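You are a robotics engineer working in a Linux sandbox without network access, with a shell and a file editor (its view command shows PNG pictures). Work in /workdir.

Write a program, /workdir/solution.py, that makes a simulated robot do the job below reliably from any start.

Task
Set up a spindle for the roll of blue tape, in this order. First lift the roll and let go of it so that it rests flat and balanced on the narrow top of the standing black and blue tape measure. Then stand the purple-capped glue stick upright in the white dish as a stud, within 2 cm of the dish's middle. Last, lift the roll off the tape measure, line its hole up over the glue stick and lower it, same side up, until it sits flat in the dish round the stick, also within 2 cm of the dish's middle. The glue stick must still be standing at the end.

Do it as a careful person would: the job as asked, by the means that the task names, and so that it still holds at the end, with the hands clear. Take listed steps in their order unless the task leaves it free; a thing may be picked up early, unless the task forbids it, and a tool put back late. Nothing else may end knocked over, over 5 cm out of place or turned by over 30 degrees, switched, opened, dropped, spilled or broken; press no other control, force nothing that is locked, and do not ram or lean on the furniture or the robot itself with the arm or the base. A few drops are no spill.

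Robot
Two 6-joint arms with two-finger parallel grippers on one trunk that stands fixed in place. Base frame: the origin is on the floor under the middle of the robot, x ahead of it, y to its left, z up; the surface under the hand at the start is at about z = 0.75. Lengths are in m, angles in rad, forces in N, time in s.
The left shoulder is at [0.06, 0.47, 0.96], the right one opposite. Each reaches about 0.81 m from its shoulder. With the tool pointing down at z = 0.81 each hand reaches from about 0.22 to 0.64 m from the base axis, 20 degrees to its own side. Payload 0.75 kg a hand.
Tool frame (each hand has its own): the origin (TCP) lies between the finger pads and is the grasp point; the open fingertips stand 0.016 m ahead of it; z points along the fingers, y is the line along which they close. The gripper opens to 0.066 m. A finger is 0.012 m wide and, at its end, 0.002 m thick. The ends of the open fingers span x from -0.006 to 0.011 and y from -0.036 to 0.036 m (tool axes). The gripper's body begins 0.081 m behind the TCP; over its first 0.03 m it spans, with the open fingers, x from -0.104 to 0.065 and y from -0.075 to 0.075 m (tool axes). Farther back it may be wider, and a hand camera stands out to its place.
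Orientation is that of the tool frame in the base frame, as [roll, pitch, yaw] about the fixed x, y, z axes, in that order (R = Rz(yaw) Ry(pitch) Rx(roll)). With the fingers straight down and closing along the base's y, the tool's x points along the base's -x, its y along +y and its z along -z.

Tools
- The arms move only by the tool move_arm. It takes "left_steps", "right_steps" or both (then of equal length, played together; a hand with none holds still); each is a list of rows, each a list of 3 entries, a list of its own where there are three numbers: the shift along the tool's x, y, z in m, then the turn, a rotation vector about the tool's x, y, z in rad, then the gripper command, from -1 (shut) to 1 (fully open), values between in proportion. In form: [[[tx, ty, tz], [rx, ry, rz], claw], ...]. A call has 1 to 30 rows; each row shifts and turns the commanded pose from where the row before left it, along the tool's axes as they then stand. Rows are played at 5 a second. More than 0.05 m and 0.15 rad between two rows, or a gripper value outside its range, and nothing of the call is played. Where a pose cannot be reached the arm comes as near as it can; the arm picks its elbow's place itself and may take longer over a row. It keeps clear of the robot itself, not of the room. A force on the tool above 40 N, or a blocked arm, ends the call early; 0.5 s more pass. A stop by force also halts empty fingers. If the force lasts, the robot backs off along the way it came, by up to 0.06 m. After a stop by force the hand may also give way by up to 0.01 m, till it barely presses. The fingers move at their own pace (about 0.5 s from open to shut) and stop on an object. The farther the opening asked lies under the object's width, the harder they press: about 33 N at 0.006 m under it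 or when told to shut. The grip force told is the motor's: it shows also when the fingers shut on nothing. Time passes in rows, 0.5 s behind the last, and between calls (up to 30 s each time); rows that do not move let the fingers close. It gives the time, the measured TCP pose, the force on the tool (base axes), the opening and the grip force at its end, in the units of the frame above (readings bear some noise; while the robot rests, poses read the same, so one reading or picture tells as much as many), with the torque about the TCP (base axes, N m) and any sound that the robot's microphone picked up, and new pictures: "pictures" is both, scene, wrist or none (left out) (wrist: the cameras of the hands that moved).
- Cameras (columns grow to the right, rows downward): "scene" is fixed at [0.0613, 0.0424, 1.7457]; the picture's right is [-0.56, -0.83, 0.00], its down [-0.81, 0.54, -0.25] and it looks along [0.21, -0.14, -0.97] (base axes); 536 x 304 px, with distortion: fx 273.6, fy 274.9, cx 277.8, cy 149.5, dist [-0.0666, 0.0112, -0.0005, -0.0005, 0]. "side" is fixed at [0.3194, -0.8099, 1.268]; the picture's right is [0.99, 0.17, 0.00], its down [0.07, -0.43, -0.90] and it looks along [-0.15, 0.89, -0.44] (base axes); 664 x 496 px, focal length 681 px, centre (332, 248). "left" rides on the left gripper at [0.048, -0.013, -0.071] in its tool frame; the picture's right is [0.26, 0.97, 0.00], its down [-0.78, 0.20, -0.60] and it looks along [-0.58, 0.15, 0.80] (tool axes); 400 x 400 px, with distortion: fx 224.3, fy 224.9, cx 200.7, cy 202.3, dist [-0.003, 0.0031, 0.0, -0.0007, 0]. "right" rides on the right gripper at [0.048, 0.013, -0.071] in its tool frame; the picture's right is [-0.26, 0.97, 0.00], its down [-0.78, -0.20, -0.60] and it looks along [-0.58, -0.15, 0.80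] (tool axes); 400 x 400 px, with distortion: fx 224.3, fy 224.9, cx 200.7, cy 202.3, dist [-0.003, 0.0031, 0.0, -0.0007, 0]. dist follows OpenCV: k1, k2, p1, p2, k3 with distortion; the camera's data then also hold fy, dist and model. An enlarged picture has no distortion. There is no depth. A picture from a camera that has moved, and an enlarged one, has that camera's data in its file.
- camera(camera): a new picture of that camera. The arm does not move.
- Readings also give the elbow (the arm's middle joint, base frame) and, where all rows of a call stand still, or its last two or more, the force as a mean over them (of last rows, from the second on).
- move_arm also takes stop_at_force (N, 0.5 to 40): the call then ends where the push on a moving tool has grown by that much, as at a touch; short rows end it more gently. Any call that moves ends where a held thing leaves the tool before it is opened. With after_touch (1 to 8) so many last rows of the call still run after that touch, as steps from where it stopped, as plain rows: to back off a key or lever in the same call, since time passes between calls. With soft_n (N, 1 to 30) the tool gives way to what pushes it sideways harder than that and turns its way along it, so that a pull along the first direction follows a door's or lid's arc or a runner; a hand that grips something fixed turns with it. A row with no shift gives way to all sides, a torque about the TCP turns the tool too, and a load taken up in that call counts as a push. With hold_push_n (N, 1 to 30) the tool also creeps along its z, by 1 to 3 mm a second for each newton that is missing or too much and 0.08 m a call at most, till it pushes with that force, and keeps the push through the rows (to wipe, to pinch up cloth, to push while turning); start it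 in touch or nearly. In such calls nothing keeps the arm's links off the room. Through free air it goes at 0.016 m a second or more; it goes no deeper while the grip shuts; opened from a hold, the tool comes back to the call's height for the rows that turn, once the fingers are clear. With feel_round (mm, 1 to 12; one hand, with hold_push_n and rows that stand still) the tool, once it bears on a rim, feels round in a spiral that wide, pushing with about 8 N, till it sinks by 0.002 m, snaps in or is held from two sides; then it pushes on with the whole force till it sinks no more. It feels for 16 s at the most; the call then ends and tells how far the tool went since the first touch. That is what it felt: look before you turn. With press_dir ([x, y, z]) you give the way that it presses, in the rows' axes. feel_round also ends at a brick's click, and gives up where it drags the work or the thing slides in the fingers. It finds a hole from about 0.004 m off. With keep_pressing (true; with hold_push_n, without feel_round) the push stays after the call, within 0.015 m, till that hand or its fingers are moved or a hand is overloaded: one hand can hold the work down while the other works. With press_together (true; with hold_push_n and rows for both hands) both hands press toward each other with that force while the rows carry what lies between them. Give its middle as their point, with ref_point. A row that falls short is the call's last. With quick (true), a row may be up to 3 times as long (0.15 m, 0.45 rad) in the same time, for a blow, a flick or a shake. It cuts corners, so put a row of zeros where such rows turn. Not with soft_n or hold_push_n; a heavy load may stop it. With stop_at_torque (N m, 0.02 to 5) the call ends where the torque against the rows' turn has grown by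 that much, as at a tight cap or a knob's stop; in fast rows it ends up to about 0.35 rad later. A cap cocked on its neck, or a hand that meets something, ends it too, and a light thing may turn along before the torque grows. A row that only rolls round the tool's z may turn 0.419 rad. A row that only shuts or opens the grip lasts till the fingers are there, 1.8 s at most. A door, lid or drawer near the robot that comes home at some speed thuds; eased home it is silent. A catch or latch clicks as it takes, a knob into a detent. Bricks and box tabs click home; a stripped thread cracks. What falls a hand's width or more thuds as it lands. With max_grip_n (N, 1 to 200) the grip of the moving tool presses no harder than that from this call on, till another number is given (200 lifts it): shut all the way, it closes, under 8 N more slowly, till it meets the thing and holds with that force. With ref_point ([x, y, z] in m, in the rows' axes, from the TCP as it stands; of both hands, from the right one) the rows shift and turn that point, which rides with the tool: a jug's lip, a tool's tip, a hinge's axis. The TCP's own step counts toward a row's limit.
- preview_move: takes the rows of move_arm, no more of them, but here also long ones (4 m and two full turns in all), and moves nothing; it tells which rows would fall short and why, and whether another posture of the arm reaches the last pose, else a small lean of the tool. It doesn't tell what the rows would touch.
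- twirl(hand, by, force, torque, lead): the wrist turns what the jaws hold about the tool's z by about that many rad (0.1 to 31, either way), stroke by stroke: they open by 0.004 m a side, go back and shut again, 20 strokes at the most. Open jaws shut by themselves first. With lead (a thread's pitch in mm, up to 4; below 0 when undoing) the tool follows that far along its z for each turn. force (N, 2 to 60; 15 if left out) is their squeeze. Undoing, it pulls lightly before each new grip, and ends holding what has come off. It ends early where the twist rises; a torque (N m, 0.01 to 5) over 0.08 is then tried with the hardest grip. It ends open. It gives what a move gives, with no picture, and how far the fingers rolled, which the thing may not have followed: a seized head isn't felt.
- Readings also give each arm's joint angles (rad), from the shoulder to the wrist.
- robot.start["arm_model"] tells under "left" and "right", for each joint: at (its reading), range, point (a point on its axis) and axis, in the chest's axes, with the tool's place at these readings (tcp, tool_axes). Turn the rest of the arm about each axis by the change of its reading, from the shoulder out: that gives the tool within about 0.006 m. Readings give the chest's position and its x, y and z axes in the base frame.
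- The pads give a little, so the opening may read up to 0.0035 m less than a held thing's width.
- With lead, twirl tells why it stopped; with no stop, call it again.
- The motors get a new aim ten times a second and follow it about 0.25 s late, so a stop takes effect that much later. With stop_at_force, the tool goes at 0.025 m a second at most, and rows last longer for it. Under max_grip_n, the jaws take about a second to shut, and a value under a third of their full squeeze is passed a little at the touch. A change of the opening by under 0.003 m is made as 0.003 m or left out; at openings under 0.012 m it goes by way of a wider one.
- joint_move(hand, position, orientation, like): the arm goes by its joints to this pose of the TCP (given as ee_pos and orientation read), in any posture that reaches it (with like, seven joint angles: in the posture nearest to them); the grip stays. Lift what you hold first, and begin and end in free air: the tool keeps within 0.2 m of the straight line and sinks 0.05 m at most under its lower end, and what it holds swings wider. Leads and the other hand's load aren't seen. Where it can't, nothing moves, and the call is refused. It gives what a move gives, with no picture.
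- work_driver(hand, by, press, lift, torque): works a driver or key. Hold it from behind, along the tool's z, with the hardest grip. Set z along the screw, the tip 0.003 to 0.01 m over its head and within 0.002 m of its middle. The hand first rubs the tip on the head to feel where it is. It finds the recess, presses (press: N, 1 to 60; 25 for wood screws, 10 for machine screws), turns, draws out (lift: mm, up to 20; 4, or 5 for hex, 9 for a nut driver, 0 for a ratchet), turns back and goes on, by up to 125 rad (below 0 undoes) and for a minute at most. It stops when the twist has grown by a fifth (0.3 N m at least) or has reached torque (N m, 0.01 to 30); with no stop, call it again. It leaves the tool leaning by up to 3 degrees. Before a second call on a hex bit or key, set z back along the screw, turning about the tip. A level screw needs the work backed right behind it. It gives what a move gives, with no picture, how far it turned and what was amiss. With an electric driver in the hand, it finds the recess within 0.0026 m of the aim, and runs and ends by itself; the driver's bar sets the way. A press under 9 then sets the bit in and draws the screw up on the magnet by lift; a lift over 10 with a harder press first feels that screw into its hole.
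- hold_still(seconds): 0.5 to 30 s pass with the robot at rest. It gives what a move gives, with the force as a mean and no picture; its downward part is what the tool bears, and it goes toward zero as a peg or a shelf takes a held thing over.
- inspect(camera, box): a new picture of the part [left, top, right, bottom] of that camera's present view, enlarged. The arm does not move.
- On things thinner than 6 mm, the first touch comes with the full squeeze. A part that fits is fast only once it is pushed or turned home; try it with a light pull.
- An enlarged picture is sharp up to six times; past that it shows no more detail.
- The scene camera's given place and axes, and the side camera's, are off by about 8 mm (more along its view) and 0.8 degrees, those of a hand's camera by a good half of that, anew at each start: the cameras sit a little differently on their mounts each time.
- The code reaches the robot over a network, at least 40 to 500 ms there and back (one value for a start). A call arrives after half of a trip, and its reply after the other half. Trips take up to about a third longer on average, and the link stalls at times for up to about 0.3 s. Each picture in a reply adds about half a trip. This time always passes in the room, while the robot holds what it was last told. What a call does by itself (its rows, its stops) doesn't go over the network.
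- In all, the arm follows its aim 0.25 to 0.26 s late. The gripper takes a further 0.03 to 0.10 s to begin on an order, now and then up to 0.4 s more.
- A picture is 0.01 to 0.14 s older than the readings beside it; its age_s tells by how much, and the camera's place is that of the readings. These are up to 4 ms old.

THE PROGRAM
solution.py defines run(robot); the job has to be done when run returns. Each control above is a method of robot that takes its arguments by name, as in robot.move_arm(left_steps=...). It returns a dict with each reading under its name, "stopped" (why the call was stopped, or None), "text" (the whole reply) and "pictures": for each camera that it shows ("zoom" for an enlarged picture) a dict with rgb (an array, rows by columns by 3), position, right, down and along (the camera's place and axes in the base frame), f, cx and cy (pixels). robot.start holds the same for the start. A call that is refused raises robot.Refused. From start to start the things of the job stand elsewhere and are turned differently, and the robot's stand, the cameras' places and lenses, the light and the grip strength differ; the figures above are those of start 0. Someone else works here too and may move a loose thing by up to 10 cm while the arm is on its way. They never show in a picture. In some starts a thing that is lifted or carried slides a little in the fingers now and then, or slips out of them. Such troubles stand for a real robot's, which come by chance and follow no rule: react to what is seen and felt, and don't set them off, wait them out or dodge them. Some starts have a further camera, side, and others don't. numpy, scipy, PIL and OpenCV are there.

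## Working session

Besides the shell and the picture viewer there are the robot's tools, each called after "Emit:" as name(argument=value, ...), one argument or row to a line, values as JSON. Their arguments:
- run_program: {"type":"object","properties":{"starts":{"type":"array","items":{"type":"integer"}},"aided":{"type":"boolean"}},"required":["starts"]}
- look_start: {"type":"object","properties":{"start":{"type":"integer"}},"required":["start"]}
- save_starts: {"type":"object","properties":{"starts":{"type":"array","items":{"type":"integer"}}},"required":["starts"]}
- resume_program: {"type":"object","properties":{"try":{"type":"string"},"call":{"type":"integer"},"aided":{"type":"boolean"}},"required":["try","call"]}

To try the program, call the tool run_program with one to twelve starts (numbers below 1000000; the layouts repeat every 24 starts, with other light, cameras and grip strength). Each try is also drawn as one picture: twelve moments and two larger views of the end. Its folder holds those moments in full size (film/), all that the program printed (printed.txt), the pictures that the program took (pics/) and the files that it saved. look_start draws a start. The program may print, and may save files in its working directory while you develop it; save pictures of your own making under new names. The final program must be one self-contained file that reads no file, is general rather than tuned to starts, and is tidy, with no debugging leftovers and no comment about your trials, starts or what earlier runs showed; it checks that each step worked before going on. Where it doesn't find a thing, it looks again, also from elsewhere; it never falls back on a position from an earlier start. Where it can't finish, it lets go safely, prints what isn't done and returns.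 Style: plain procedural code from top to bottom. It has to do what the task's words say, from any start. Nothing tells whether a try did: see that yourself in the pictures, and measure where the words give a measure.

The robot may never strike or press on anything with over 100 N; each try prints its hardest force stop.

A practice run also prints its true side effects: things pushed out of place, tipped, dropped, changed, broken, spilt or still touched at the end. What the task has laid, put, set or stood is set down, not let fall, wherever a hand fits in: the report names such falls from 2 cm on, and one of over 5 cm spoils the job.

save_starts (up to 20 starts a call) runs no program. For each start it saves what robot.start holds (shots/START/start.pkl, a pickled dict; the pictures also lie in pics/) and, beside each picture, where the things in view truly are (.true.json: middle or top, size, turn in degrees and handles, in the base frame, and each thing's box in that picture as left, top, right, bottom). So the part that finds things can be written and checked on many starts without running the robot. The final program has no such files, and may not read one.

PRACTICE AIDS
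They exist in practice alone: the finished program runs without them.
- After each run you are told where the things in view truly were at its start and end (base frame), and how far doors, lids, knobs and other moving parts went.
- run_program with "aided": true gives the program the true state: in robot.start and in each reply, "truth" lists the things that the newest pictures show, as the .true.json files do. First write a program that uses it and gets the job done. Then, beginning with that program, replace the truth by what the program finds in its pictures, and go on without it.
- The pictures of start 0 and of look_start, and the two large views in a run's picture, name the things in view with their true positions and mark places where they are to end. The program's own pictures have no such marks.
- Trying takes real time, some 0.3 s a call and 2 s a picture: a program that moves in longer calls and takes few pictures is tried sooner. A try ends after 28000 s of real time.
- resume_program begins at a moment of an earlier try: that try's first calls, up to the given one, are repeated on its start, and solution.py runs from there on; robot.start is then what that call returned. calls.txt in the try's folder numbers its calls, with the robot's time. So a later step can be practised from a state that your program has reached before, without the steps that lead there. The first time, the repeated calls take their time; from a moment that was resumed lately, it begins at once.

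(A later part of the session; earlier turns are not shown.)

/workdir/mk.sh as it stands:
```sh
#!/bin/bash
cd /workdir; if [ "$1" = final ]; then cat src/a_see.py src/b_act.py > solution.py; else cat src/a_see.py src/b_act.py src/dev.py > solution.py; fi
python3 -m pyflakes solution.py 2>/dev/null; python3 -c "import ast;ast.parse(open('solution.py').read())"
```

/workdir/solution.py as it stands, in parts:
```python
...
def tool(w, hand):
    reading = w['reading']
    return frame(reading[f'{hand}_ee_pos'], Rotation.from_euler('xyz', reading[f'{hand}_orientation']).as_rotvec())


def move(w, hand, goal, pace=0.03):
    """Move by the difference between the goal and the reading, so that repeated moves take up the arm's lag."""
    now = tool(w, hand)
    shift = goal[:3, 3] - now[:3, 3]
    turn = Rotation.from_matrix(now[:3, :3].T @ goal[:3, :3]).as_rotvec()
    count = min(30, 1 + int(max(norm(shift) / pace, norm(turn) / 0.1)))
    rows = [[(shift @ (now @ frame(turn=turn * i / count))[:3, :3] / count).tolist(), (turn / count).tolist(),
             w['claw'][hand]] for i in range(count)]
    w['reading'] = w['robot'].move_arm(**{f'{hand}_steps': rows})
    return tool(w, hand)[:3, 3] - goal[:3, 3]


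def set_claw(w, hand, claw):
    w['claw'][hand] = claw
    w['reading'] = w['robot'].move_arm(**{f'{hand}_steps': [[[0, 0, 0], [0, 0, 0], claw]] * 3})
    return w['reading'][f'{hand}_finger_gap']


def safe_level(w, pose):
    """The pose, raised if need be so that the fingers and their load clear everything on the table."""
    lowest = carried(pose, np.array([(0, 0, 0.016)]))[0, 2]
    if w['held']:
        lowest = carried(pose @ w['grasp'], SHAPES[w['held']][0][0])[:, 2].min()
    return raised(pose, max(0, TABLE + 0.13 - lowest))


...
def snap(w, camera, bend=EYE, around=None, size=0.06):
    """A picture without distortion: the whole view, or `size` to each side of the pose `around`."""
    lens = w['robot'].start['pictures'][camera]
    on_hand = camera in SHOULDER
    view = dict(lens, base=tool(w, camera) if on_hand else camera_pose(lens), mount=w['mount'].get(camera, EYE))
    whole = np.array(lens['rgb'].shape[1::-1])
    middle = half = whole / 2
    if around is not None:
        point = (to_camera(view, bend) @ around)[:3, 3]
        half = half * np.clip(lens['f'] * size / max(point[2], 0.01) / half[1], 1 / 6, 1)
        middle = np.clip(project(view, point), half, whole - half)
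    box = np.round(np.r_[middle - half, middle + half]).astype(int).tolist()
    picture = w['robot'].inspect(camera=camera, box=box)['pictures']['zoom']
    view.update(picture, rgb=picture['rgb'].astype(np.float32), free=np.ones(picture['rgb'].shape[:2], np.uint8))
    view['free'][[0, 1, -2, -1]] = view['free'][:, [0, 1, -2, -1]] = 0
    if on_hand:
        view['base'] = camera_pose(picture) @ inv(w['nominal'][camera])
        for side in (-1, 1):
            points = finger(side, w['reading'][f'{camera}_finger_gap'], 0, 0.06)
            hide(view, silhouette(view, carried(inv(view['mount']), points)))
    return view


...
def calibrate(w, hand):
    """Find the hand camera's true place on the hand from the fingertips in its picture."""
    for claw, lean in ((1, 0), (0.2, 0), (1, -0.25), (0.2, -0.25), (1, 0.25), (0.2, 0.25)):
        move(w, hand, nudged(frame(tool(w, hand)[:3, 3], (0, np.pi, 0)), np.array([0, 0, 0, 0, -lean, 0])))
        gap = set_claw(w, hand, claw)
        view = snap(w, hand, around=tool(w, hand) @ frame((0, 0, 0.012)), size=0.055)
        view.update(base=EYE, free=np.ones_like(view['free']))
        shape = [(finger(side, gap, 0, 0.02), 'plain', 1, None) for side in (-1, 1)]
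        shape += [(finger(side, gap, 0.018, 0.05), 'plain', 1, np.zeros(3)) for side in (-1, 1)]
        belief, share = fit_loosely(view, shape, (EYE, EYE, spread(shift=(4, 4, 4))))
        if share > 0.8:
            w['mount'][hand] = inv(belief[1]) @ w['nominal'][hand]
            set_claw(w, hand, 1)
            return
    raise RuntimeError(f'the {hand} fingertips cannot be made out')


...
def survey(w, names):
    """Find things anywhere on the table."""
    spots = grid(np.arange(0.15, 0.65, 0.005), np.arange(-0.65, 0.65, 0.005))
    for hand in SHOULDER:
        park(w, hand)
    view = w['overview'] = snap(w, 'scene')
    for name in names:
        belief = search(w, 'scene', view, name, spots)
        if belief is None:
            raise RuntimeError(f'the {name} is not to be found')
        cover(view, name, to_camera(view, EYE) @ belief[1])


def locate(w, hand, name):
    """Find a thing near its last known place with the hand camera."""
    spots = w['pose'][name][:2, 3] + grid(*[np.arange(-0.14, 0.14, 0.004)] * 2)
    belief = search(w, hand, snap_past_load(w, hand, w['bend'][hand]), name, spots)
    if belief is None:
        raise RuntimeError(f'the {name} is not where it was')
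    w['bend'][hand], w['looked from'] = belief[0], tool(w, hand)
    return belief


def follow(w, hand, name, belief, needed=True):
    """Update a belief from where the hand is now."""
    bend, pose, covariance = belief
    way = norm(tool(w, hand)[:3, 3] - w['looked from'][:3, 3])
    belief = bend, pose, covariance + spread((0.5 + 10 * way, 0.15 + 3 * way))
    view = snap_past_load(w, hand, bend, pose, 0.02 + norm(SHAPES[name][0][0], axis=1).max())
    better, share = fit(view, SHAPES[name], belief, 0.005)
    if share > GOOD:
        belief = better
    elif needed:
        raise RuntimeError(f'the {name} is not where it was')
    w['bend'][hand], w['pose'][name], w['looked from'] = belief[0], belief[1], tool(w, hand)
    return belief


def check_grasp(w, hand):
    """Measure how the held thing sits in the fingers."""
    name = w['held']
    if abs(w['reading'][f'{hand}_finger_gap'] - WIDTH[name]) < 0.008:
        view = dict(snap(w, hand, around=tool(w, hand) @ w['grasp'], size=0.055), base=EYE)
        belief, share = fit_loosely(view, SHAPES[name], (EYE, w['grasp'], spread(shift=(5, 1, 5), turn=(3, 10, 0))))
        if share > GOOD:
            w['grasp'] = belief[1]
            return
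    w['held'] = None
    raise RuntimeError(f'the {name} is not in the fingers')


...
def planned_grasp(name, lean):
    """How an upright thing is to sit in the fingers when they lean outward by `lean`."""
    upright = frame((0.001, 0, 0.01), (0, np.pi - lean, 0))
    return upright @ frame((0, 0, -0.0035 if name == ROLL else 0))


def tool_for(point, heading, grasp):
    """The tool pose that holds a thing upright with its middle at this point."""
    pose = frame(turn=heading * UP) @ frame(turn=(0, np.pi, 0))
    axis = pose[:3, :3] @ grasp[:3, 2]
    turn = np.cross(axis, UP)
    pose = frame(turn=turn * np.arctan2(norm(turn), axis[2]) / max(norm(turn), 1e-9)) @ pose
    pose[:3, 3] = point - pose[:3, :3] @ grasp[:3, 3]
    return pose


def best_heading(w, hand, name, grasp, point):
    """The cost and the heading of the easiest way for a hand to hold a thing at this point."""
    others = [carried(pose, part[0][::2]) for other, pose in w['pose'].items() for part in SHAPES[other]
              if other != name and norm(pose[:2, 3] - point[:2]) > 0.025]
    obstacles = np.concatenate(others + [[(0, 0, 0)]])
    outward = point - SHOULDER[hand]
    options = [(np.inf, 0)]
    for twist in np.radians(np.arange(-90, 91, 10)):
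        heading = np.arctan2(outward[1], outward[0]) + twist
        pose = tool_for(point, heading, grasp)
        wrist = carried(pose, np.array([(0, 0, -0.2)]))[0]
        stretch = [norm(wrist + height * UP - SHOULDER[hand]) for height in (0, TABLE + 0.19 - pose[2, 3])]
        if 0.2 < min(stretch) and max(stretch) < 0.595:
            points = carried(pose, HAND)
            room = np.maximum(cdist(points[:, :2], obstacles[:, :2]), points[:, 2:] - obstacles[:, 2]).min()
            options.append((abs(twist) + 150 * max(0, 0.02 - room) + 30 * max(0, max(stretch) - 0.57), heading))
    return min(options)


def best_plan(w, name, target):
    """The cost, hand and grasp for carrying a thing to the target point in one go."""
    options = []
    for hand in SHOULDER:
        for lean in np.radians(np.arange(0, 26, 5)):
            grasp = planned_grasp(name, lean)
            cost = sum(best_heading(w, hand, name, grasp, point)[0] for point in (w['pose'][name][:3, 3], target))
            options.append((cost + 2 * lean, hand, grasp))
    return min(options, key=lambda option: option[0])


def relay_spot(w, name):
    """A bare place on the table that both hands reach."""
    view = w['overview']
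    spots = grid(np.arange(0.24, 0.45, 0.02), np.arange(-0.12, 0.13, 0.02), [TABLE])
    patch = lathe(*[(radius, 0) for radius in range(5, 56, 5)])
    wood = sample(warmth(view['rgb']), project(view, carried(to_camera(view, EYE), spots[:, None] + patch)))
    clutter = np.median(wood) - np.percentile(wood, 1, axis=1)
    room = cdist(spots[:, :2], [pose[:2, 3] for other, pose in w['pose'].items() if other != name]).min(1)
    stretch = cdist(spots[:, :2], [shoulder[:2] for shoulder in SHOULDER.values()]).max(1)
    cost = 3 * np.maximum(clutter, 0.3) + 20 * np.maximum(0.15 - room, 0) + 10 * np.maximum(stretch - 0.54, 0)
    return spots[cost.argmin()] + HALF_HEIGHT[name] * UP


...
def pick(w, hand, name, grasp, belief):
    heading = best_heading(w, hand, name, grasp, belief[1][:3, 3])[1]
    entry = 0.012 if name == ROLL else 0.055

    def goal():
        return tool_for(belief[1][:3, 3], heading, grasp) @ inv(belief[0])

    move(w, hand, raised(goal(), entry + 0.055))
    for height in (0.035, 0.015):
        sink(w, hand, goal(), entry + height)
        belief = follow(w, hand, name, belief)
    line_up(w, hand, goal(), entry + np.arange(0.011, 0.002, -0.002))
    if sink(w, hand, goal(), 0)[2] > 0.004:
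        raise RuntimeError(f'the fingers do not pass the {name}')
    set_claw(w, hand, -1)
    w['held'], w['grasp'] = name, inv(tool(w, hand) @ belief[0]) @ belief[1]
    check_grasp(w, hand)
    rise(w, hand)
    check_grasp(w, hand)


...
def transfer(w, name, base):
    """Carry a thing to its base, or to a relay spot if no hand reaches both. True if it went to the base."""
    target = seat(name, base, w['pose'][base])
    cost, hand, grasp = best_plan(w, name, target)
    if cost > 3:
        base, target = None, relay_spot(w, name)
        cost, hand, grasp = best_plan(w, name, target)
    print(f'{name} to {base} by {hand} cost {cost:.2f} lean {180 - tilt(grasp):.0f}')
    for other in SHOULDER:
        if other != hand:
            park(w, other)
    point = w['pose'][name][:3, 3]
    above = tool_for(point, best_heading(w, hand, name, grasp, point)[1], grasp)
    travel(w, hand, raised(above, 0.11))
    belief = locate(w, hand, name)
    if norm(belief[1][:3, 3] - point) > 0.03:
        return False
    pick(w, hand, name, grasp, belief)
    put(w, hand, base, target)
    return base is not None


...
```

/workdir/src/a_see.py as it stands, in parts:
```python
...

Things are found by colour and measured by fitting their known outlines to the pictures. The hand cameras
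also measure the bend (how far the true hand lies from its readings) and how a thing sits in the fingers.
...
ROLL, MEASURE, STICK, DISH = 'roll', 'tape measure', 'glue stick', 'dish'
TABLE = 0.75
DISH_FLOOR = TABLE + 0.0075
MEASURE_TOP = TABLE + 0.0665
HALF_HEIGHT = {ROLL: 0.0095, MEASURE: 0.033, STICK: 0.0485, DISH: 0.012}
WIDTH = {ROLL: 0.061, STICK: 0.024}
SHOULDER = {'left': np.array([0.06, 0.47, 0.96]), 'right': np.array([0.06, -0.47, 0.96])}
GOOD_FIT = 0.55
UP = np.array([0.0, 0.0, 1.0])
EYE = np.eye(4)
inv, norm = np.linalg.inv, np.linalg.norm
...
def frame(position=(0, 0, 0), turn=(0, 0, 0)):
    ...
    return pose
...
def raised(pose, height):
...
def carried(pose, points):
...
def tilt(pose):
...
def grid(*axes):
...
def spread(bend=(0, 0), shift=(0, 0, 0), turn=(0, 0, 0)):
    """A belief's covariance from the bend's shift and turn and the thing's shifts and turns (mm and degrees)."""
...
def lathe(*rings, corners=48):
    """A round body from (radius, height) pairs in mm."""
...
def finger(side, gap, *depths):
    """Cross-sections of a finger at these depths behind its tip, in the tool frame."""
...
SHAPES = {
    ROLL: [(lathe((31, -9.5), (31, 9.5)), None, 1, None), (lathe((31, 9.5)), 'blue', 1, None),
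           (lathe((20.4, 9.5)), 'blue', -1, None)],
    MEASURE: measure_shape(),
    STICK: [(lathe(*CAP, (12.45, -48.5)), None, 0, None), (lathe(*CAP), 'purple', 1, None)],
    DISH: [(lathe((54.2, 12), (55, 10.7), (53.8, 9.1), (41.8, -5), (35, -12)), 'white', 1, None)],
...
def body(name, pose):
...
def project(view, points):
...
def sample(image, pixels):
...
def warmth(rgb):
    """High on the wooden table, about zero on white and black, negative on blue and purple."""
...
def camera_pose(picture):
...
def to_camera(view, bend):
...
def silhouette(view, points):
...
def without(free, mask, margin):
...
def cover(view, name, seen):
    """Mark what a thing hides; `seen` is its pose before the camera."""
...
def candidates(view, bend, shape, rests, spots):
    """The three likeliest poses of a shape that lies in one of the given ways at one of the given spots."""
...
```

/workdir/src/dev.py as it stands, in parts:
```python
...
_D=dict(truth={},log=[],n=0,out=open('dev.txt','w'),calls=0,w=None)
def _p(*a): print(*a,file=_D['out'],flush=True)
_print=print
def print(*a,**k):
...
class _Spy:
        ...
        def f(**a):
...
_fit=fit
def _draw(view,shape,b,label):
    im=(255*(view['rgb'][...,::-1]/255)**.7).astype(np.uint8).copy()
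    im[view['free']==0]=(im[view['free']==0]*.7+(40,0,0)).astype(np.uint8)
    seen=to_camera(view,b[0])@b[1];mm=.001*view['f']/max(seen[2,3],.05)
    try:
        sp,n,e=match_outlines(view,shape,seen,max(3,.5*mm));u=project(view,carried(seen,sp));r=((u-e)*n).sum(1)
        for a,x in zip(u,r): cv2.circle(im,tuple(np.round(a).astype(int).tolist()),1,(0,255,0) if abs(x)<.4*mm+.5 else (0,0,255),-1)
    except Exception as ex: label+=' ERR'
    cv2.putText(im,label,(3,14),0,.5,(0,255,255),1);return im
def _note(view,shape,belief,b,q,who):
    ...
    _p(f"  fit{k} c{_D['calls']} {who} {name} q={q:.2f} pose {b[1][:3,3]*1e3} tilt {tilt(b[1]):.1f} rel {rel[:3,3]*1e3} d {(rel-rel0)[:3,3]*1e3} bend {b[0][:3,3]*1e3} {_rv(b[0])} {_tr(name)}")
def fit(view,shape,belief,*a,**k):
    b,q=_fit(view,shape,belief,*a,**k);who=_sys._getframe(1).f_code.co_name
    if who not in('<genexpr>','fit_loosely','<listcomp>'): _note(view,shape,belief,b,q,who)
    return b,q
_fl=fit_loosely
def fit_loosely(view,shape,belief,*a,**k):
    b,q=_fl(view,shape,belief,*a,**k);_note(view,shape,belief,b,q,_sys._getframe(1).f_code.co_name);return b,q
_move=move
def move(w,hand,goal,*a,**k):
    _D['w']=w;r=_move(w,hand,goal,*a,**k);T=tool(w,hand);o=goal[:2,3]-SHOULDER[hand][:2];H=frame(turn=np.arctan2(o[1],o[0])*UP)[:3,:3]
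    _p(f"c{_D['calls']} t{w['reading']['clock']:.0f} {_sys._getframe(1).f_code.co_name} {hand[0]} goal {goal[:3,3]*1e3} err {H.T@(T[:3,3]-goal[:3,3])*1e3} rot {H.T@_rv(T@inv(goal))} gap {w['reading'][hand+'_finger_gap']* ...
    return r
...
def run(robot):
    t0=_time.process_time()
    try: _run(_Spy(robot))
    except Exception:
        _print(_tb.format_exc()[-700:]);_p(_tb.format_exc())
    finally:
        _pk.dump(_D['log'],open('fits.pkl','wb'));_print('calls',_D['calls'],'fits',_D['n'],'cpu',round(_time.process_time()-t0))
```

```bash
cd /workdir && cat > src/b_act.py <<'E'


# ---------------------------------------------------------------- moving
# The arm lags behind its commands, so every move is reckoned from the latest reading.

def tool(w, hand):
    reading = w['reading']
    return frame(reading[f'{hand}_ee_pos'], Rotation.from_euler('xyz', reading[f'{hand}_orientation']).as_rotvec())


def move(w, hand, goal, pace=0.025):
    """Command the difference between the goal and the reading. Gives what is still left of it."""
    now = tool(w, hand)
    shift = goal[:3, 3] - now[:3, 3]
    turn = Rotation.from_matrix(now[:3, :3].T @ goal[:3, :3]).as_rotvec()
    count = min(30, 1 + int(max(norm(shift) / pace, norm(turn) / 0.1)))
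    rows = [[(shift @ (now @ frame(turn=turn * i / count))[:3, :3] / count).tolist(), (turn / count).tolist(),
             w['claw'][hand]] for i in range(count)]
    w['reading'] = w['robot'].move_arm(**{f'{hand}_steps': rows})
    return goal[:3, 3] - tool(w, hand)[:3, 3]


def creep(w, hand, goal, drop, pull=0.6):
    """One short step down that also takes up a share of the sideways miss. Gives how far it fell short."""
    now = tool(w, hand)
    return -move(w, hand, frame((*pull * (goal - now)[:2, 3], -drop)) @ now, pace=0.006)[2]


def height_over(w, hand, goal):
    return tool(w, hand)[2, 3] - goal[2, 3]


def set_claw(w, hand, claw):
    w['claw'][hand] = claw
    w['reading'] = w['robot'].move_arm(**{f'{hand}_steps': [[[0, 0, 0], [0, 0, 0], claw]] * 3})
    return w['reading'][f'{hand}_finger_gap']


def safe_level(w, hand, pose):
    """The pose, raised if need be so that the fingers and their load clear everything on the table."""
    points = body(w['held'], pose @ w['grasp']) if holding(w, hand) else carried(pose, HAND)
    return raised(pose, max(0, TABLE + 0.125 - points[:, 2].min()))


def holding(w, hand):
    return w['held'] is not None and w['hand'] == hand


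def rise(w, hand):
    goal = safe_level(w, hand, tool(w, hand))
    for _ in range(3):
        if height_over(w, hand, goal) < -0.005:
            move(w, hand, raised(goal, 0.01), pace=0.02)


def travel(w, hand, goal):
    rise(w, hand)
    goal = safe_level(w, hand, goal)
    for _ in range(4):
        if norm(move(w, hand, goal)) < 0.02:
            return
    raise RuntimeError(f'the {hand} arm does not get where it should')


def park(w, hand):
    goal = frame((0.3, 0.5 * np.sign(SHOULDER[hand][1]), 1.03), (0, np.pi, 0))
    if norm(tool(w, hand)[:3, 3] - goal[:3, 3]) > 0.04:
        travel(w, hand, goal)


# ---------------------------------------------------------------- looking

def snap(w, camera, points=None, margin=0.015):
    """A view without distortion: all that the camera sees, or enlarged round the given points."""
    lens = w['robot'].start['pictures'][camera]
    on_hand = camera in SHOULDER
    view = dict(lens, base=tool(w, camera) if on_hand else camera_pose(lens), mount=w['mount'].get(camera, EYE))
    whole = np.array(lens['rgb'].shape[1::-1])
    middle = half = whole / 2
    if points is not None:
        points = carried(to_camera(view, w['bend'].get(camera, EYE)), points)
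        pixels = project(view, points)
        size = np.ptp(pixels, axis=0) / 2 + margin * lens['f'] / max(points[:, 2].mean(), 0.01)
        half = half * np.clip((size / half).max(), 1 / 6, 1)
        middle = np.clip((pixels.min(0) + pixels.max(0)) / 2, half, whole - half)
    box = np.round(np.r_[middle - half, middle + half]).astype(int).tolist()
    picture = w['robot'].inspect(camera=camera, box=box)['pictures']['zoom']
    rgb = picture['rgb'].astype(np.float32)
    view.update(picture, rgb=rgb, free=np.pad(np.ones_like(rgb[2:-2, 2:-2, 0], np.uint8), 2))
    if on_hand:
        view['base'] = camera_pose(picture) @ inv(w['given mount'][camera])
        for side in (-1, 1):
            points = carried(inv(view['mount']), finger(side, w['reading'][f'{camera}_finger_gap'], 0, 0.06))
            view['free'] = without(view['free'], silhouette(view, points), 4)
    return view


def look(w, camera, points=None, margin=0.015):
    """Like snap, with what the hand's load hides marked too."""
    view = snap(w, camera, points, margin)
    if holding(w, camera):
        cover(view, w['held'], inv(view['mount']) @ w['grasp'])
    return view


def calibrate(w, hand):
    """Find the hand camera's true place on the hand from the fingertips in its picture."""
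    for claw, lean in ((1, 0), (0.2, 0), (1, -0.25), (0.2, -0.25), (1, 0.25), (0.2, 0.25)):
        move(w, hand, frame(tool(w, hand)[:3, 3], (0, np.pi - lean, 0)))
        gap = set_claw(w, hand, claw)
        shape = [(finger(side, gap, 0, 0.02), 'dark', 1, None) for side in (-1, 1)]
        shape += [(finger(side, gap, 0.018, 0.05), None, 0, None) for side in (-1, 1)]
        view = snap(w, hand, carried(tool(w, hand), np.r_[shape[0][0], shape[1][0]]), 0.008)
        view.update(base=EYE, free=np.ones_like(view['free']))
        belief, share = fit(view, shape, (EYE, EYE, spread(shift=(4, 4, 4))))
        if share > 0.85:
            w['mount'][hand] = inv(belief[1]) @ w['given mount'][hand]
            set_claw(w, hand, 1)
            return
    raise RuntimeError(f'the {hand} fingertips cannot be made out')


def resting_poses(w, name):
    """The ways in which a thing may lie: as it last did, or upright on the table."""
    turns = np.arange(0, 2 * np.pi, 0.3) if name == MEASURE else [0]
    rests = [frame((TABLE + HALF_HEIGHT[name]) * UP, turn * UP) for turn in turns]
    return rests + [w['pose'][name]] if name in w['pose'] and off_table(name, w['pose'][name]) else rests


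def off_table(name, pose):
    return pose[2, 3] > TABLE + HALF_HEIGHT[name] + 0.004


def first_belief(w, camera, name, pose):
    bend = w['bend'].get(camera, EYE)
    doubt = (8, 0.8) if camera not in SHOULDER else (8, 2.5) if bend is EYE else (6, 1.5)
    lean = 2 if name == ROLL and off_table(name, pose) else 0.3
    return bend, pose, spread(doubt, (10, 10, 0.5), (lean, lean, 10 if name == MEASURE else 0))


def search(w, camera, view, name, spots):
    """Look for a thing in a view and check each candidate in an enlarged one. Gives a belief, or None."""
    bend, shape, rests = w['bend'].get(camera, EYE), SHAPES[name], resting_poses(w, name)
    for rough in candidates(view, bend, shape, rests, spots):
        close = look(w, camera, body(name, rough), 0.03)
        near = rough[:2, 3] + grid(*[np.arange(-0.04, 0.041, 0.003)] * 2)
        results = [fit(close, shape, first_belief(w, camera, name, pose))
                   for pose in candidates(close, bend, shape, rests, near)]
        belief, share = max(results, key=lambda result: result[1], default=(None, 0))
        if share > GOOD_FIT:
            w['pose'][name] = belief[1]
            return belief
    return None


def survey(w, names):
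    """Find things anywhere on the table."""
    spots = grid(np.arange(0.15, 0.65, 0.005), np.arange(-0.65, 0.65, 0.005))
    for hand in SHOULDER:
        park(w, hand)
    view = w['overview'] = snap(w, 'scene')
    for name in names:
        belief = search(w, 'scene', view, name, spots)
        if belief is None:
            raise RuntimeError(f'the {name} is not to be found')
        cover(view, name, to_camera(view, belief[0]) @ belief[1])


def locate(w, hand, name):
    """Find a thing near its last known place with the hand camera."""
    spots = w['pose'][name][:2, 3] + grid(*[np.arange(-0.14, 0.14, 0.004)] * 2)
    belief = search(w, hand, look(w, hand), name, spots)
    if belief is None:
        raise RuntimeError(f'the {name} is not where it was')
    w['bend'][hand], w['looked from'] = belief[0], tool(w, hand)
    return belief


def follow(w, hand, name, belief, needed=True):
    """Update a belief from where the hand is now."""
    bend, pose, covariance = belief
    way = norm(tool(w, hand)[:3, 3] - w['looked from'][:3, 3])
    belief = bend, pose, covariance + spread((0.5 + 10 * way, 0.15 + 3 * way))
    better, share = fit(look(w, hand, body(name, pose)), SHAPES[name], belief)
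    if share > GOOD_FIT:
        belief = better
    elif needed:
        raise RuntimeError(f'the {name} is not where it was')
    w['bend'][hand], w['pose'][name], w['looked from'] = belief[0], belief[1], tool(w, hand)
    return belief


def check_grasp(w, hand):
    """Measure how the held thing sits in the fingers."""
    name = w['held']
    if abs(w['reading'][f'{hand}_finger_gap'] - WIDTH[name]) < 0.008:
        view = snap(w, hand, body(name, tool(w, hand) @ w['bend'][hand] @ w['grasp']), 0.01)
        belief = EYE, w['grasp'], spread(shift=(4, 0.5, 4), turn=(1, 8, 0))
        belief, share = fit(dict(view, base=EYE), SHAPES[name], belief)
        if share > GOOD_FIT:
            w['grasp'] = belief[1]
            return
    w['held'] = None
    raise RuntimeError(f'the {name} is not in the fingers')


# ---------------------------------------------------------------- planning

HAND = np.concatenate([finger(side, 0.066, *np.arange(0, 0.09, 0.01)) for side in (-1, 1)] + [
    grid(np.linspace(-0.104, 0.065, 12), np.linspace(-0.075, 0.075, 11), [-0.081]),
    grid([0.03, 0.05, 0.07], np.linspace(-0.035, 0.035, 5), [-0.06])])


def planned_grasp(name, lean):
    """How an upright thing is to sit in the fingers when they lean outward by `lean`."""
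    return frame((0.001, 0, 0.01), (0, np.pi + lean, 0)) @ frame((0, 0, -0.0035 if name == ROLL else 0))


def tool_for(point, heading, grasp):
    """The tool pose that holds a thing upright with its middle at this point."""
    pose = frame(turn=heading * UP) @ frame(turn=(0, np.pi, 0))
    axis = pose[:3, :3] @ grasp[:3, 2]
    turn = np.cross(axis, UP)
    pose = frame(turn=turn * np.arctan2(norm(turn), axis[2]) / max(norm(turn), 1e-9)) @ pose
    pose[:3, 3] = point - pose[:3, :3] @ grasp[:3, 3]
    return pose


def best_heading(w, hand, name, grasp, point):
    """The cost and the heading of the easiest way for a hand to hold a thing at this point."""
    others = [body(other, pose)[::2] for other, pose in w['pose'].items()
              if other != name and norm(pose[:2, 3] - point[:2]) > 0.025]
    obstacles = np.concatenate(others + [[(0, 0, 0)]])
    outward = point - SHOULDER[hand]
    options = [(np.inf, 0)]
    for twist in np.radians(np.arange(-90, 91, 10)):
        heading = np.arctan2(outward[1], outward[0]) + twist
        pose = tool_for(point, heading, grasp)
        wrist = carried(pose, np.array([(0, 0, -0.2)]))[0]
        stretch = [norm(wrist + height * UP - SHOULDER[hand]) for height in (0, TABLE + 0.19 - pose[2, 3])]
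        if 0.2 < min(stretch) and max(stretch) < 0.595:
            points = carried(pose, HAND)
            room = np.maximum(cdist(points[:, :2], obstacles[:, :2]), points[:, 2:] - obstacles[:, 2]).min()
            options.append((abs(twist) + 150 * max(0, 0.02 - room) + 30 * max(0, max(stretch) - 0.56), heading))
    return min(options)


def best_plan(w, name, target):
    """The cost, hand and grasp for carrying a thing to the target point in one go."""
    options = []
    for hand in SHOULDER:
        for lean in np.radians(np.arange(0, 26, 5)):
            grasp = planned_grasp(name, lean)
            cost = sum(best_heading(w, hand, name, grasp, point)[0] for point in (w['pose'][name][:3, 3], target))
            options.append((cost + 2 * lean, hand, grasp))
    return min(options, key=lambda option: option[0])


def relay_spot(w, name):
    """A bare place on the table that both hands reach."""
    view = w['overview']
    spots = grid(np.arange(0.24, 0.45, 0.02), np.arange(-0.12, 0.13, 0.02), [TABLE])
    patch = lathe(*[(radius, 0) for radius in range(5, 56, 5)])
    wood = sample(warmth(view['rgb']), project(view, carried(to_camera(view, EYE), spots[:, None] + patch)))
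    clutter = np.median(wood) - np.percentile(wood, 1, axis=1)
    room = cdist(spots[:, :2], [pose[:2, 3] for other, pose in w['pose'].items() if other != name]).min(1)
    stretch = cdist(spots[:, :2], [shoulder[:2] for shoulder in SHOULDER.values()]).max(1)
    cost = 3 * np.maximum(clutter, 0.3) + 20 * np.maximum(0.15 - room, 0) + 10 * np.maximum(stretch - 0.54, 0)
    return spots[cost.argmin()] + HALF_HEIGHT[name] * UP


def seat(w, name, base):
    """Where the middle of a thing is to rest on its base."""
    return np.r_[w['pose'][base][:2, 3], (MEASURE_TOP if base == MEASURE else DISH_FLOOR) + HALF_HEIGHT[name]]


# ---------------------------------------------------------------- handling

def sink(w, hand, goal, height):
    """Go down through free air to this height over the goal."""
    for _ in range(12):
        left = height_over(w, hand, goal) - height
        if left > 0.003:
            move(w, hand, raised(goal, height + max(0, left - 0.02)), pace=0.01)


def line_up(w, hand, goal, entry):
    """Sink in short steps till the hand is right over the goal, staying above the height `entry`."""
    for _ in range(10):
        miss = (goal - tool(w, hand))[:2, 3]
        if norm(miss) < 0.0015 and abs(miss @ goal[:2, 1]) < 0.0006:
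            return
        if height_over(w, hand, goal) < entry + 0.004:
            break
        creep(w, hand, goal, 0.0015, pull=0.8)
    if norm(miss) > 0.003 or abs(miss @ goal[:2, 1]) > 0.0013:
        raise RuntimeError('the hand does not line up')


def lower(w, hand, goal, height, pull):
    """Creep down to this height over the goal. False if the hand meets something before."""
    blocked = 0
    for _ in range(30):
        left = height_over(w, hand, goal) - height
        if left < 0.001:
            return True
        blocked = max(0, blocked + creep(w, hand, goal, min(left, 0.012 if left > 0.02 else 0.005), pull) - 0.001)
        if blocked > 0.005:
            break
    return False


def pick(w, hand, name, grasp, belief):
    heading = best_heading(w, hand, name, grasp, belief[1][:3, 3])[1]
    entry = 0.013 if name == ROLL else 0.055

    def goal():
        return tool_for(w['pose'][name][:3, 3], heading, grasp) @ inv(w['bend'][hand])

    for height in (0.04, 0.018):
        sink(w, hand, goal(), entry + height)
        belief = follow(w, hand, name, belief)
    line_up(w, hand, goal(), entry)
    if not lower(w, hand, goal(), 0, pull=0.3):
        raise RuntimeError(f'the fingers do not pass the {name}')
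    set_claw(w, hand, -1)
    w['held'], w['hand'], w['grasp'] = name, hand, inv(tool(w, hand) @ belief[0]) @ belief[1]
    check_grasp(w, hand)
    rise(w, hand)
    check_grasp(w, hand)


def put(w, hand, base, point):
    name = w['held']
    heading = best_heading(w, hand, name, w['grasp'], point)[1]
    entry = 2 * HALF_HEIGHT[STICK] if base == STICK else 0.002
    belief = None

    def goal():
        return tool_for(seat(w, name, base) if base else point, heading, w['grasp']) @ inv(w['bend'][hand])

    for side in (-1, 1) if base else ():
        swing = side * (0.08 if name == ROLL else 0.03) / norm(point[:2] - SHOULDER[hand][:2])
        travel(w, hand, frame(SHOULDER[hand], swing * UP) @ frame(-SHOULDER[hand]) @ raised(goal(), entry + 0.06))
        check_grasp(w, hand)
        belief = follow(w, hand, base, belief) if belief else locate(w, hand, base)
    travel(w, hand, raised(goal(), entry + 0.06))
    for height in (0.035, 0.018):
        sink(w, hand, goal(), entry + height)
        check_grasp(w, hand)
        if base:
            belief = follow(w, hand, base, belief, needed=False)
    line_up(w, hand, goal(), entry)
    if lower(w, hand, goal(), -0.012, pull=0.5) or height_over(w, hand, goal()) > 0.012:
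        raise RuntimeError(f'the {name} does not come to rest where it should')
    print(f'touch at {1000 * height_over(w, hand, goal()):.1f}')
    creep(w, hand, goal(), -0.006, pull=0)
    w['pose'][name] = tool(w, hand) @ w['bend'][hand] @ w['grasp']
    set_claw(w, hand, 1)
    w['held'] = None
    rise(w, hand)
    view = snap(w, hand, body(name, w['pose'][name]))
    placed, share = fit(view, SHAPES[name], (w['bend'][hand], w['pose'][name], spread((1, 0.3), (4, 4, 3), (4, 4, 0))))
    print(f'{name} put: off {1000 * (placed[1][:3, 3] - (seat(w, name, base) if base else point))} mm, tilt {tilt(placed[1]):.1f}, share {share:.2f}')
    w['pose'][name] = placed[1]


def transfer(w, name, base):
    """Carry a thing to its base, or to a relay spot if no hand reaches both. True if it went to the base."""
    target = seat(w, name, base)
    cost, hand, grasp = best_plan(w, name, target)
    if cost > 3:
        base, target = None, relay_spot(w, name)
        cost, hand, grasp = best_plan(w, name, target)
    print(f'{name} to {base} by {hand} cost {cost:.2f} lean {180 - tilt(grasp):.0f}')
    for other in SHOULDER:
        if other != hand:
            park(w, other)
    point = w['pose'][name][:3, 3]
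    above = tool_for(point, best_heading(w, hand, name, grasp, point)[1], grasp)
    travel(w, hand, raised(above, 0.11))
    belief = locate(w, hand, name)
    if norm(belief[1][:3, 3] - point) > 0.03:
        return False
    pick(w, hand, name, grasp, belief)
    put(w, hand, base, target)
    return base is not None


def run(robot):
    w = dict(robot=robot, reading=robot.start, claw=dict.fromkeys(SHOULDER, 1), bend=dict.fromkeys(SHOULDER, EYE),
             pose={}, held=None)
    w['given mount'] = {hand: inv(tool(w, hand)) @ camera_pose(robot.start['pictures'][hand]) for hand in SHOULDER}
    w['mount'] = dict(w['given mount'])
    for hand in SHOULDER:
        calibrate(w, hand)
    survey(w, (ROLL, STICK, DISH, MEASURE))
    for name, base in ((ROLL, MEASURE), (STICK, DISH), (ROLL, STICK)):
        for _ in range(4):
            if transfer(w, name, base):
                break
    for hand in SHOULDER:
        park(w, hand)
E
python3 - <<'E'
s=open('/workdir/src/dev.py').read()
a=s.index("def fit(view,shape,belief,*a,**k):");b=s.index("_move=move")
s=s[:a]+'''def fit(view,shape,belief,*a,**k):
    b,q=_fit(view,shape,belief,*a,**k);who=_sys._getframe(1).f_code.co_name
    _note(view,shape,belief,b,q,who)
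    return b,q
'''+s[b:]
s=s.replace("max(3,.5*mm));","max(3,.5*mm),1.5*mm);").replace(".4*mm+.5",".3*mm+.5")
s=s.replace("{_sys._getframe(1).f_code.co_name} {hand[0]} goal {goal[:3,3]*1e3} err","{who} {hand[0]} at {T[:3,3]*1e3} err")
s=s.replace("    _p(f\"c{_D['calls']} t","""    fr=_sys._getframe(1);who=fr.f_code.co_name
    if who=='creep': who=fr.f_back.f_code.co_name;short=T[2,3]-goal[2,3];goal=fr.f_locals['goal'];who+=f' short {short*1e3:.1f}'
    _p(f\"c{_D['calls']} t""")
s=s.replace("_print(_tb.format_exc()[-700:])","_print('EXC',_tb.format_exc().strip().split('\\n')[-1],[f.name for f in _tb.extract_tb(_sys.exc_info()[2])][2:])")
open('/workdir/src/dev.py','w').write(s)
E
./mk.sh
```

```text
(no output)
```

Emit:
run_program(
  starts=[5,4,0,7],
  aided=true,
)

```text
start 5: the program ran to its end; ended at 21 s after 18 calls; force stops 0; side effects: none; picture: runs/008_start5/film.png
truly, at the start (base frame, m): insulating tape middle [0.269, 0.173, 0.759], turned 25.0 degrees; tape measure middle [0.438, 0.336, 0.783], turned -135.0 degrees; glue stick middle [0.253, -0.149, 0.798], turned -53.0 degrees; trinket dish middle [0.458, 0.089, 0.762], turned 63.0 degrees; scale hook middle [0.531, 0.017, 0.757], turned to -0.1 degrees (shut -100.0, open 100.0); battery lid catch middle [0.586, 0.001, 0.778], turned to -0.0 degrees (shut 0.0, open 30.0); battery lid middle [0.6, 0.015, 0.778], turned to -0.0 degrees (shut 0.0, open 120.0); spool of fishing line middle [0.365, -0.322, 0.76], turned -90.0 degrees; scale unit button middle [0.648, -0.003, 0.78], slid to -0.0 (shut 0.0, open 0.002); scale zero button middle [0.648, 0.015, 0.78], slid to -0.0 (shut 0.0, open 0.002); scale power button middle [0.649, 0.032, 0.78], slid to -0.0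 (shut 0.0, open 0.002); treble hook middle [0.6, 0.246, 0.757], turned 170.0 degrees; fish scale middle [0.655, 0.015, 0.764], turned -91.0 degrees; treble hook middle [0.608, 0.196, 0.757], turned 175.0 degrees; shad lure middle [0.634, 0.231, 0.757], turned -99.0 degrees; charging cord middle [0.61, 0.565, 0.755]
truly, at the end (base frame, m): insulating tape middle [0.269, 0.173, 0.759], turned 25.0 degrees; tape measure middle [0.438, 0.336, 0.783], turned -135.0 degrees; glue stick middle [0.253, -0.149, 0.798], turned -53.0 degrees; trinket dish middle [0.458, 0.089, 0.762], turned 63.0 degrees; scale hook middle [0.531, 0.017, 0.757], turned to -0.1 degrees (shut -100.0, open 100.0); battery lid catch middle [0.586, 0.001, 0.778], turned to -0.0 degrees (shut 0.0, open 30.0); battery lid middle [0.6, 0.015, 0.778], turned to -0.0 degrees (shut 0.0, open 120.0); spool of fishing line middle [0.365, -0.322, 0.76], turned -90.0 degrees; scale unit button middle [0.648, -0.003, 0.78], slid to -0.0 (shut 0.0, open 0.002); scale zero button middle [0.648, 0.015, 0.78], slid to -0.0 (shut 0.0, open 0.002); treble hook middle [0.6, 0.246, 0.757], turned 170.0 degrees; scale power button middle [0.649, 0.032, 0.78], slid to -0.0 (shut 0.0, open 0.002); fish scale middle [0.655, 0.015, 0.764], turned -91.0 degrees; treble hook middle [0.608, 0.196, 0.757], turned 175.0 degrees; shad lure middle [0.634, 0.231, 0.757], turned -99.0 degrees; charging cord middle [0.61, 0.565, 0.755]
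truly, parts that move: scale hook turns from -100 (shut) to 100 (open) degrees: -0.1 at the start, -0.1 to -0.1 on the way, -0.1 at the end; battery lid catch turns from 0 (shut) to 30 (open) degrees: -0 at the start, -0 to -0 on the way, -0 at the end; battery lid turns from 0 (shut) to 120 (open) degrees: -0 at the start, -0 to -0 on the way, -0 at the end; scale unit button slides from 0 (shut) to 2 (open) mm: -0 at the start, -0 to -0 on the way, -0 at the end; scale zero button slides from 0 (shut) to 2 (open) mm: -0 at the start, -0 to -0 on the way, -0 at the end; scale power button slides from 0 (shut) to 2 (open) mm: -0 at the start, -0 to -0 on the way, -0 at the end
EXC RuntimeError: the left fingertips cannot be made out ['calibrate']
calls 18 fits 6 cpu 0

start 4: the program ran to its end; ended at 166 s after 139 calls; force stops 1, the hardest at 40 N; side effects: insulating tape is still touched; picture: runs/008_start4/film.png
truly, at the start (base frame, m): insulating tape middle [0.301, -0.076, 0.759], turned -176.0 degrees; tape measure middle [0.284, 0.107, 0.783], turned 169.0 degrees; glue stick middle [0.426, -0.405, 0.798], turned 132.0 degrees; trinket dish middle [0.304, -0.401, 0.762], turned -80.0 degrees; scale hook middle [0.531, -0.083, 0.757], turned to -0.1 degrees (shut -100.0, open 100.0); battery lid middle [0.6, -0.084, 0.778], turned to -0.0 degrees (shut 0.0, open 120.0); spool of fishing line middle [0.365, -0.588, 0.76], turned -90.0 degrees; treble hook middle [0.608, 0.096, 0.757], turned 175.0 degrees; scale power button middle [0.649, -0.067, 0.78], slid to -0.0 (shut 0.0, open 0.002); scale zero button middle [0.648, -0.085, 0.78], slid to -0.0 (shut 0.0, open 0.002); scale unit button middle [0.648, -0.102, 0.78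], slid to -0.0 (shut 0.0, open 0.002); treble hook middle [0.6, 0.146, 0.757], turned 170.0 degrees; fish scale middle [0.655, -0.085, 0.764], turned -91.0 degrees; shad lure middle [0.634, 0.131, 0.757], turned -99.0 degrees
truly, at the end (base frame, m): insulating tape middle [0.287, 0.106, 0.826], turned -169.0 degrees; tape measure middle [0.284, 0.107, 0.783], turned 169.0 degrees; glue stick middle [0.303, -0.402, 0.806], turned 141.0 degrees; trinket dish middle [0.304, -0.401, 0.762], turned -80.0 degrees; scale hook middle [0.531, -0.083, 0.757], turned to -0.1 degrees (shut -100.0, open 100.0); treble hook middle [0.6, 0.146, 0.757], turned 170.0 degrees; treble hook middle [0.608, 0.096, 0.757], turned 175.0 degrees; shad lure middle [0.634, 0.131, 0.757], turned -99.0 degrees; battery lid middle [0.6, -0.084, 0.778], turned to -0.0 degrees (shut 0.0, open 120.0); small link pack middle [0.667, 0.066, 0.754], turned -77.0 degrees; scale power button middle [0.649, -0.067, 0.78], slid to -0.0 (shut 0.0, open 0.002); scale zero button middle [0.648, -0.085, 0.78], slid to -0.0 (shut 0.0, open 0.002); charging cord middle [0.61, 0.465, 0.755]; scale unit button middle [0.648, -0.102, 0.78], slid to -0.0 (shut 0.0, open 0.002); fish scale middle [0.655, -0.085, 0.764], turned -91.0 degrees; link pack lid middle [0.703, 0.071, 0.76], turned to -0.0 degrees (shut 0.0, open 170.0)
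truly, parts that move: scale hook turns from -100 (shut) to 100 (open) degrees: -0.1 at the start, -0.1 to -0.1 on the way, -0.1 at the end; battery lid turns from 0 (shut) to 120 (open) degrees: -0 at the start, -0 to -0 on the way, -0 at the end; scale power button slides from 0 (shut) to 2 (open) mm: -0 at the start, -0 to -0 on the way, -0 at the end; scale zero button slides from 0 (shut) to 2 (open) mm: -0 at the start, -0 to -0 on the way, -0 at the end; scale unit button slides from 0 (shut) to 2 (open) mm: -0 at the start, -0 to -0 on the way, -0 at the end; scale ring turns from -100 (shut) to 100 (open) degrees: 15.1 at the start, 15.1 to 15.1 on the way, 15.1 at the end; load stem slides from -1 (shut) to 6 (open) mm: -0 at the start, -0 to -0 on the way, -0 at the end; battery lid catch turns from 0 (shut) to 30 (open) degrees: -0 at the start, -0 to -0 on the way, -0 at the end
roll to tape measure by left cost 0.70 lean 20
touch at -1.5
roll put: off [ 4.  -0.6 -2. ] mm, tilt 6.5, share 0.89
glue stick to dish by right cost 0.00 lean 0
touch at -2.5
glue stick put: off [-0.8 -2.1  0.1] mm, tilt 0.3, share 0.90
roll to glue stick by right cost 1.38 lean 15
EXC RuntimeError: the roll is not where it was ['transfer', 'pick', 'follow']
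calls 139 fits 51 cpu 5

start 0: the program ran to its end; ended at 16 s after 18 calls; force stops 0; side effects: none; picture: runs/008_start0/film.png
truly, at the start (base frame, m): insulating tape middle [0.335, 0.004, 0.759], turned -46.0 degrees; tape measure middle [0.316, 0.229, 0.783], turned -155.0 degrees; glue stick middle [0.28, -0.277, 0.798], turned 60.0 degrees; trinket dish middle [0.346, -0.149, 0.762], turned -112.0 degrees; spool of fishing line middle [0.365, -0.361, 0.76], turned -90.0 degrees; scale hook middle [0.531, -0.083, 0.757], turned to -0.1 degrees (shut -100.0, open 100.0); scale ring middle [0.557, -0.084, 0.764], turned to 15.1 degrees (shut -100.0, open 100.0); load stem middle [0.568, -0.084, 0.764], slid to -0.0 (shut -0.001, open 0.006); treble hook middle [0.608, 0.096, 0.757], turned 175.0 degrees; battery lid middle [0.6, -0.085, 0.778], turned to -0.0 degrees (shut 0.0, open 120.0); shad lure middle [0.634, 0.131, 0.757], turned -99.0 degrees; scale power button middle [0.648, -0.068, 0.78], slid to -0.0 (shut 0.0, open 0.002); fish scale middle [0.655, -0.085, 0.764], turned -91.0 degrees; small link pack middle [0.667, 0.065, 0.754], turned -77.0 degrees; mouse pad middle [0.709, -0.245, 0.751], turned -91.0 degrees; link pack lid middle [0.703, 0.071, 0.76], turned to -0.0 degrees (shut 0.0, open 170.0)
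truly, at the end (base frame, m): insulating tape middle [0.335, 0.004, 0.759], turned -46.0 degrees; tape measure middle [0.316, 0.229, 0.783], turned -155.0 degrees; glue stick middle [0.28, -0.277, 0.798], turned 60.0 degrees; trinket dish middle [0.346, -0.149, 0.762], turned -112.0 degrees; spool of fishing line middle [0.365, -0.361, 0.76], turned -90.0 degrees; scale hook middle [0.531, -0.083, 0.757], turned to -0.1 degrees (shut -100.0, open 100.0); scale ring middle [0.557, -0.084, 0.764], turned to 15.1 degrees (shut -100.0, open 100.0); load stem middle [0.568, -0.084, 0.764], slid to -0.0 (shut -0.001, open 0.006); treble hook middle [0.608, 0.096, 0.757], turned 175.0 degrees; battery lid catch middle [0.586, -0.099, 0.778], turned to -0.0 degrees (shut 0.0, open 30.0); battery lid middle [0.6, -0.085, 0.778], turned to -0.0 degrees (shut 0.0, open 120.0); treble hook middle [0.6, 0.146, 0.757], turned 170.0 degrees; shad lure middle [0.634, 0.131, 0.757], turned -99.0 degrees; scale power button middle [0.648, -0.068, 0.78], slid to -0.0 (shut 0.0, open 0.002); fish scale middle [0.655, -0.085, 0.764], turned -91.0 degrees; small link pack middle [0.667, 0.065, 0.754], turned -77.0 degrees
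truly, parts that move: scale hook turns from -100 (shut) to 100 (open) degrees: -0.1 at the start, -0.1 to -0.1 on the way, -0.1 at the end; scale ring turns from -100 (shut) to 100 (open) degrees: 15.1 at the start, 15.1 to 15.1 on the way, 15.1 at the end; load stem slides from -1 (shut) to 6 (open) mm: -0 at the start, -0 to -0 on the way, -0 at the end; battery lid turns from 0 (shut) to 120 (open) degrees: -0 at the start, -0 to -0 on the way, -0 at the end; scale power button slides from 0 (shut) to 2 (open) mm: -0 at the start, -0 to -0 on the way, -0 at the end; link pack lid turns from 0 (shut) to 170 (open) degrees: -0 at the start, -0 to -0 on the way, -0 at the end; scale zero button slides from 0 (shut) to 2 (open) mm: -0 at the start, -0 to -0 on the way, -0 at the end; scale unit button slides from 0 (shut) to 2 (open) mm: -0 at the start, -0 to -0 on the way, -0 at the end
EXC RuntimeError: the left fingertips cannot be made out ['calibrate']
calls 18 fits 6 cpu 0

start 7: the program ran to its end; ended at 17 s after 18 calls; force stops 0; side effects: none; picture: runs/008_start7/film.png
truly, at the start (base frame, m): insulating tape middle [0.383, 0.086, 0.759], turned -173.0 degrees; tape measure middle [0.461, 0.07, 0.783], turned 89.0 degrees; glue stick middle [0.342, -0.377, 0.798], turned 18.0 degrees; trinket dish middle [0.382, -0.187, 0.762], turned 13.0 degrees; spool of fishing line middle [0.365, -0.447, 0.76], turned -90.0 degrees; scale hook middle [0.531, -0.033, 0.757], turned to -0.1 degrees (shut -100.0, open 100.0); scale ring middle [0.557, -0.034, 0.764], turned to 15.1 degrees (shut -100.0, open 100.0); load stem middle [0.568, -0.034, 0.764], slid to -0.0 (shut -0.001, open 0.006); battery lid middle [0.6, -0.034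, 0.778], turned to -0.0 degrees (shut 0.0, open 120.0); treble hook middle [0.608, 0.146, 0.757], turned 175.0 degrees; scale power button middle [0.649, -0.017, 0.78], slid to -0.0 (shut 0.0, open 0.002); scale zero button middle [0.648, -0.035, 0.78], slid to -0.0 (shut 0.0, open 0.002); scale unit button middle [0.648, -0.052, 0.78], slid to -0.0 (shut 0.0, open 0.002); treble hook middle [0.6, 0.196, 0.757], turned 170.0 degrees; fish scale middle [0.655, -0.035, 0.764], turned -91.0 degrees; shad lure middle [0.634, 0.181, 0.757], turned -99.0 degrees
truly, at the end (base frame, m): insulating tape middle [0.383, 0.086, 0.759], turned -173.0 degrees; tape measure middle [0.461, 0.07, 0.783], turned 89.0 degrees; glue stick middle [0.342, -0.377, 0.798], turned 18.0 degrees; trinket dish middle [0.382, -0.187, 0.762], turned 13.0 degrees; scale hook middle [0.531, -0.033, 0.757], turned to -0.1 degrees (shut -100.0, open 100.0); spool of fishing line middle [0.365, -0.447, 0.76], turned -90.0 degrees; scale ring middle [0.557, -0.034, 0.764], turned to 15.1 degrees (shut -100.0, open 100.0); load stem middle [0.568, -0.034, 0.764], slid to -0.0 (shut -0.001, open 0.006); battery lid catch middle [0.586, -0.049, 0.778], turned to -0.0 degrees (shut 0.0, open 30.0); battery lid middle [0.6, -0.034, 0.778], turned to -0.0 degrees (shut 0.0, open 120.0); treble hook middle [0.608, 0.146, 0.757], turned 175.0 degrees; scale power button middle [0.649, -0.017, 0.78], slid to -0.0 (shut 0.0, open 0.002); scale zero button middle [0.648, -0.035, 0.78], slid to -0.0 (shut 0.0, open 0.002); scale unit button middle [0.648, -0.052, 0.78], slid to -0.0 (shut 0.0, open 0.002); treble hook middle [0.6, 0.196, 0.757], turned 170.0 degrees; fish scale middle [0.655, -0.035, 0.764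], turned -91.0 degrees
truly, parts that move: scale hook turns from -100 (shut) to 100 (open) degrees: -0.1 at the start, -0.1 to -0.1 on the way, -0.1 at the end; scale ring turns from -100 (shut) to 100 (open) degrees: 15.1 at the start, 15.1 to 15.1 on the way, 15.1 at the end; load stem slides from -1 (shut) to 6 (open) mm: -0 at the start, -0 to -0 on the way, -0 at the end; battery lid turns from 0 (shut) to 120 (open) degrees: -0 at the start, -0 to -0 on the way, -0 at the end; scale power button slides from 0 (shut) to 2 (open) mm: -0 at the start, -0 to -0 on the way, -0 at the end; scale zero button slides from 0 (shut) to 2 (open) mm: -0 at the start, -0 to -0 on the way, -0 at the end; scale unit button slides from 0 (shut) to 2 (open) mm: -0 at the start, -0 to -0 on the way, -0 at the end; battery lid catch turns from 0 (shut) to 30 (open) degrees: -0 at the start, -0 to -0 on the way, -0 at the end
EXC RuntimeError: the left fingertips cannot be made out ['calibrate']
calls 18 fits 6 cpu 0
```

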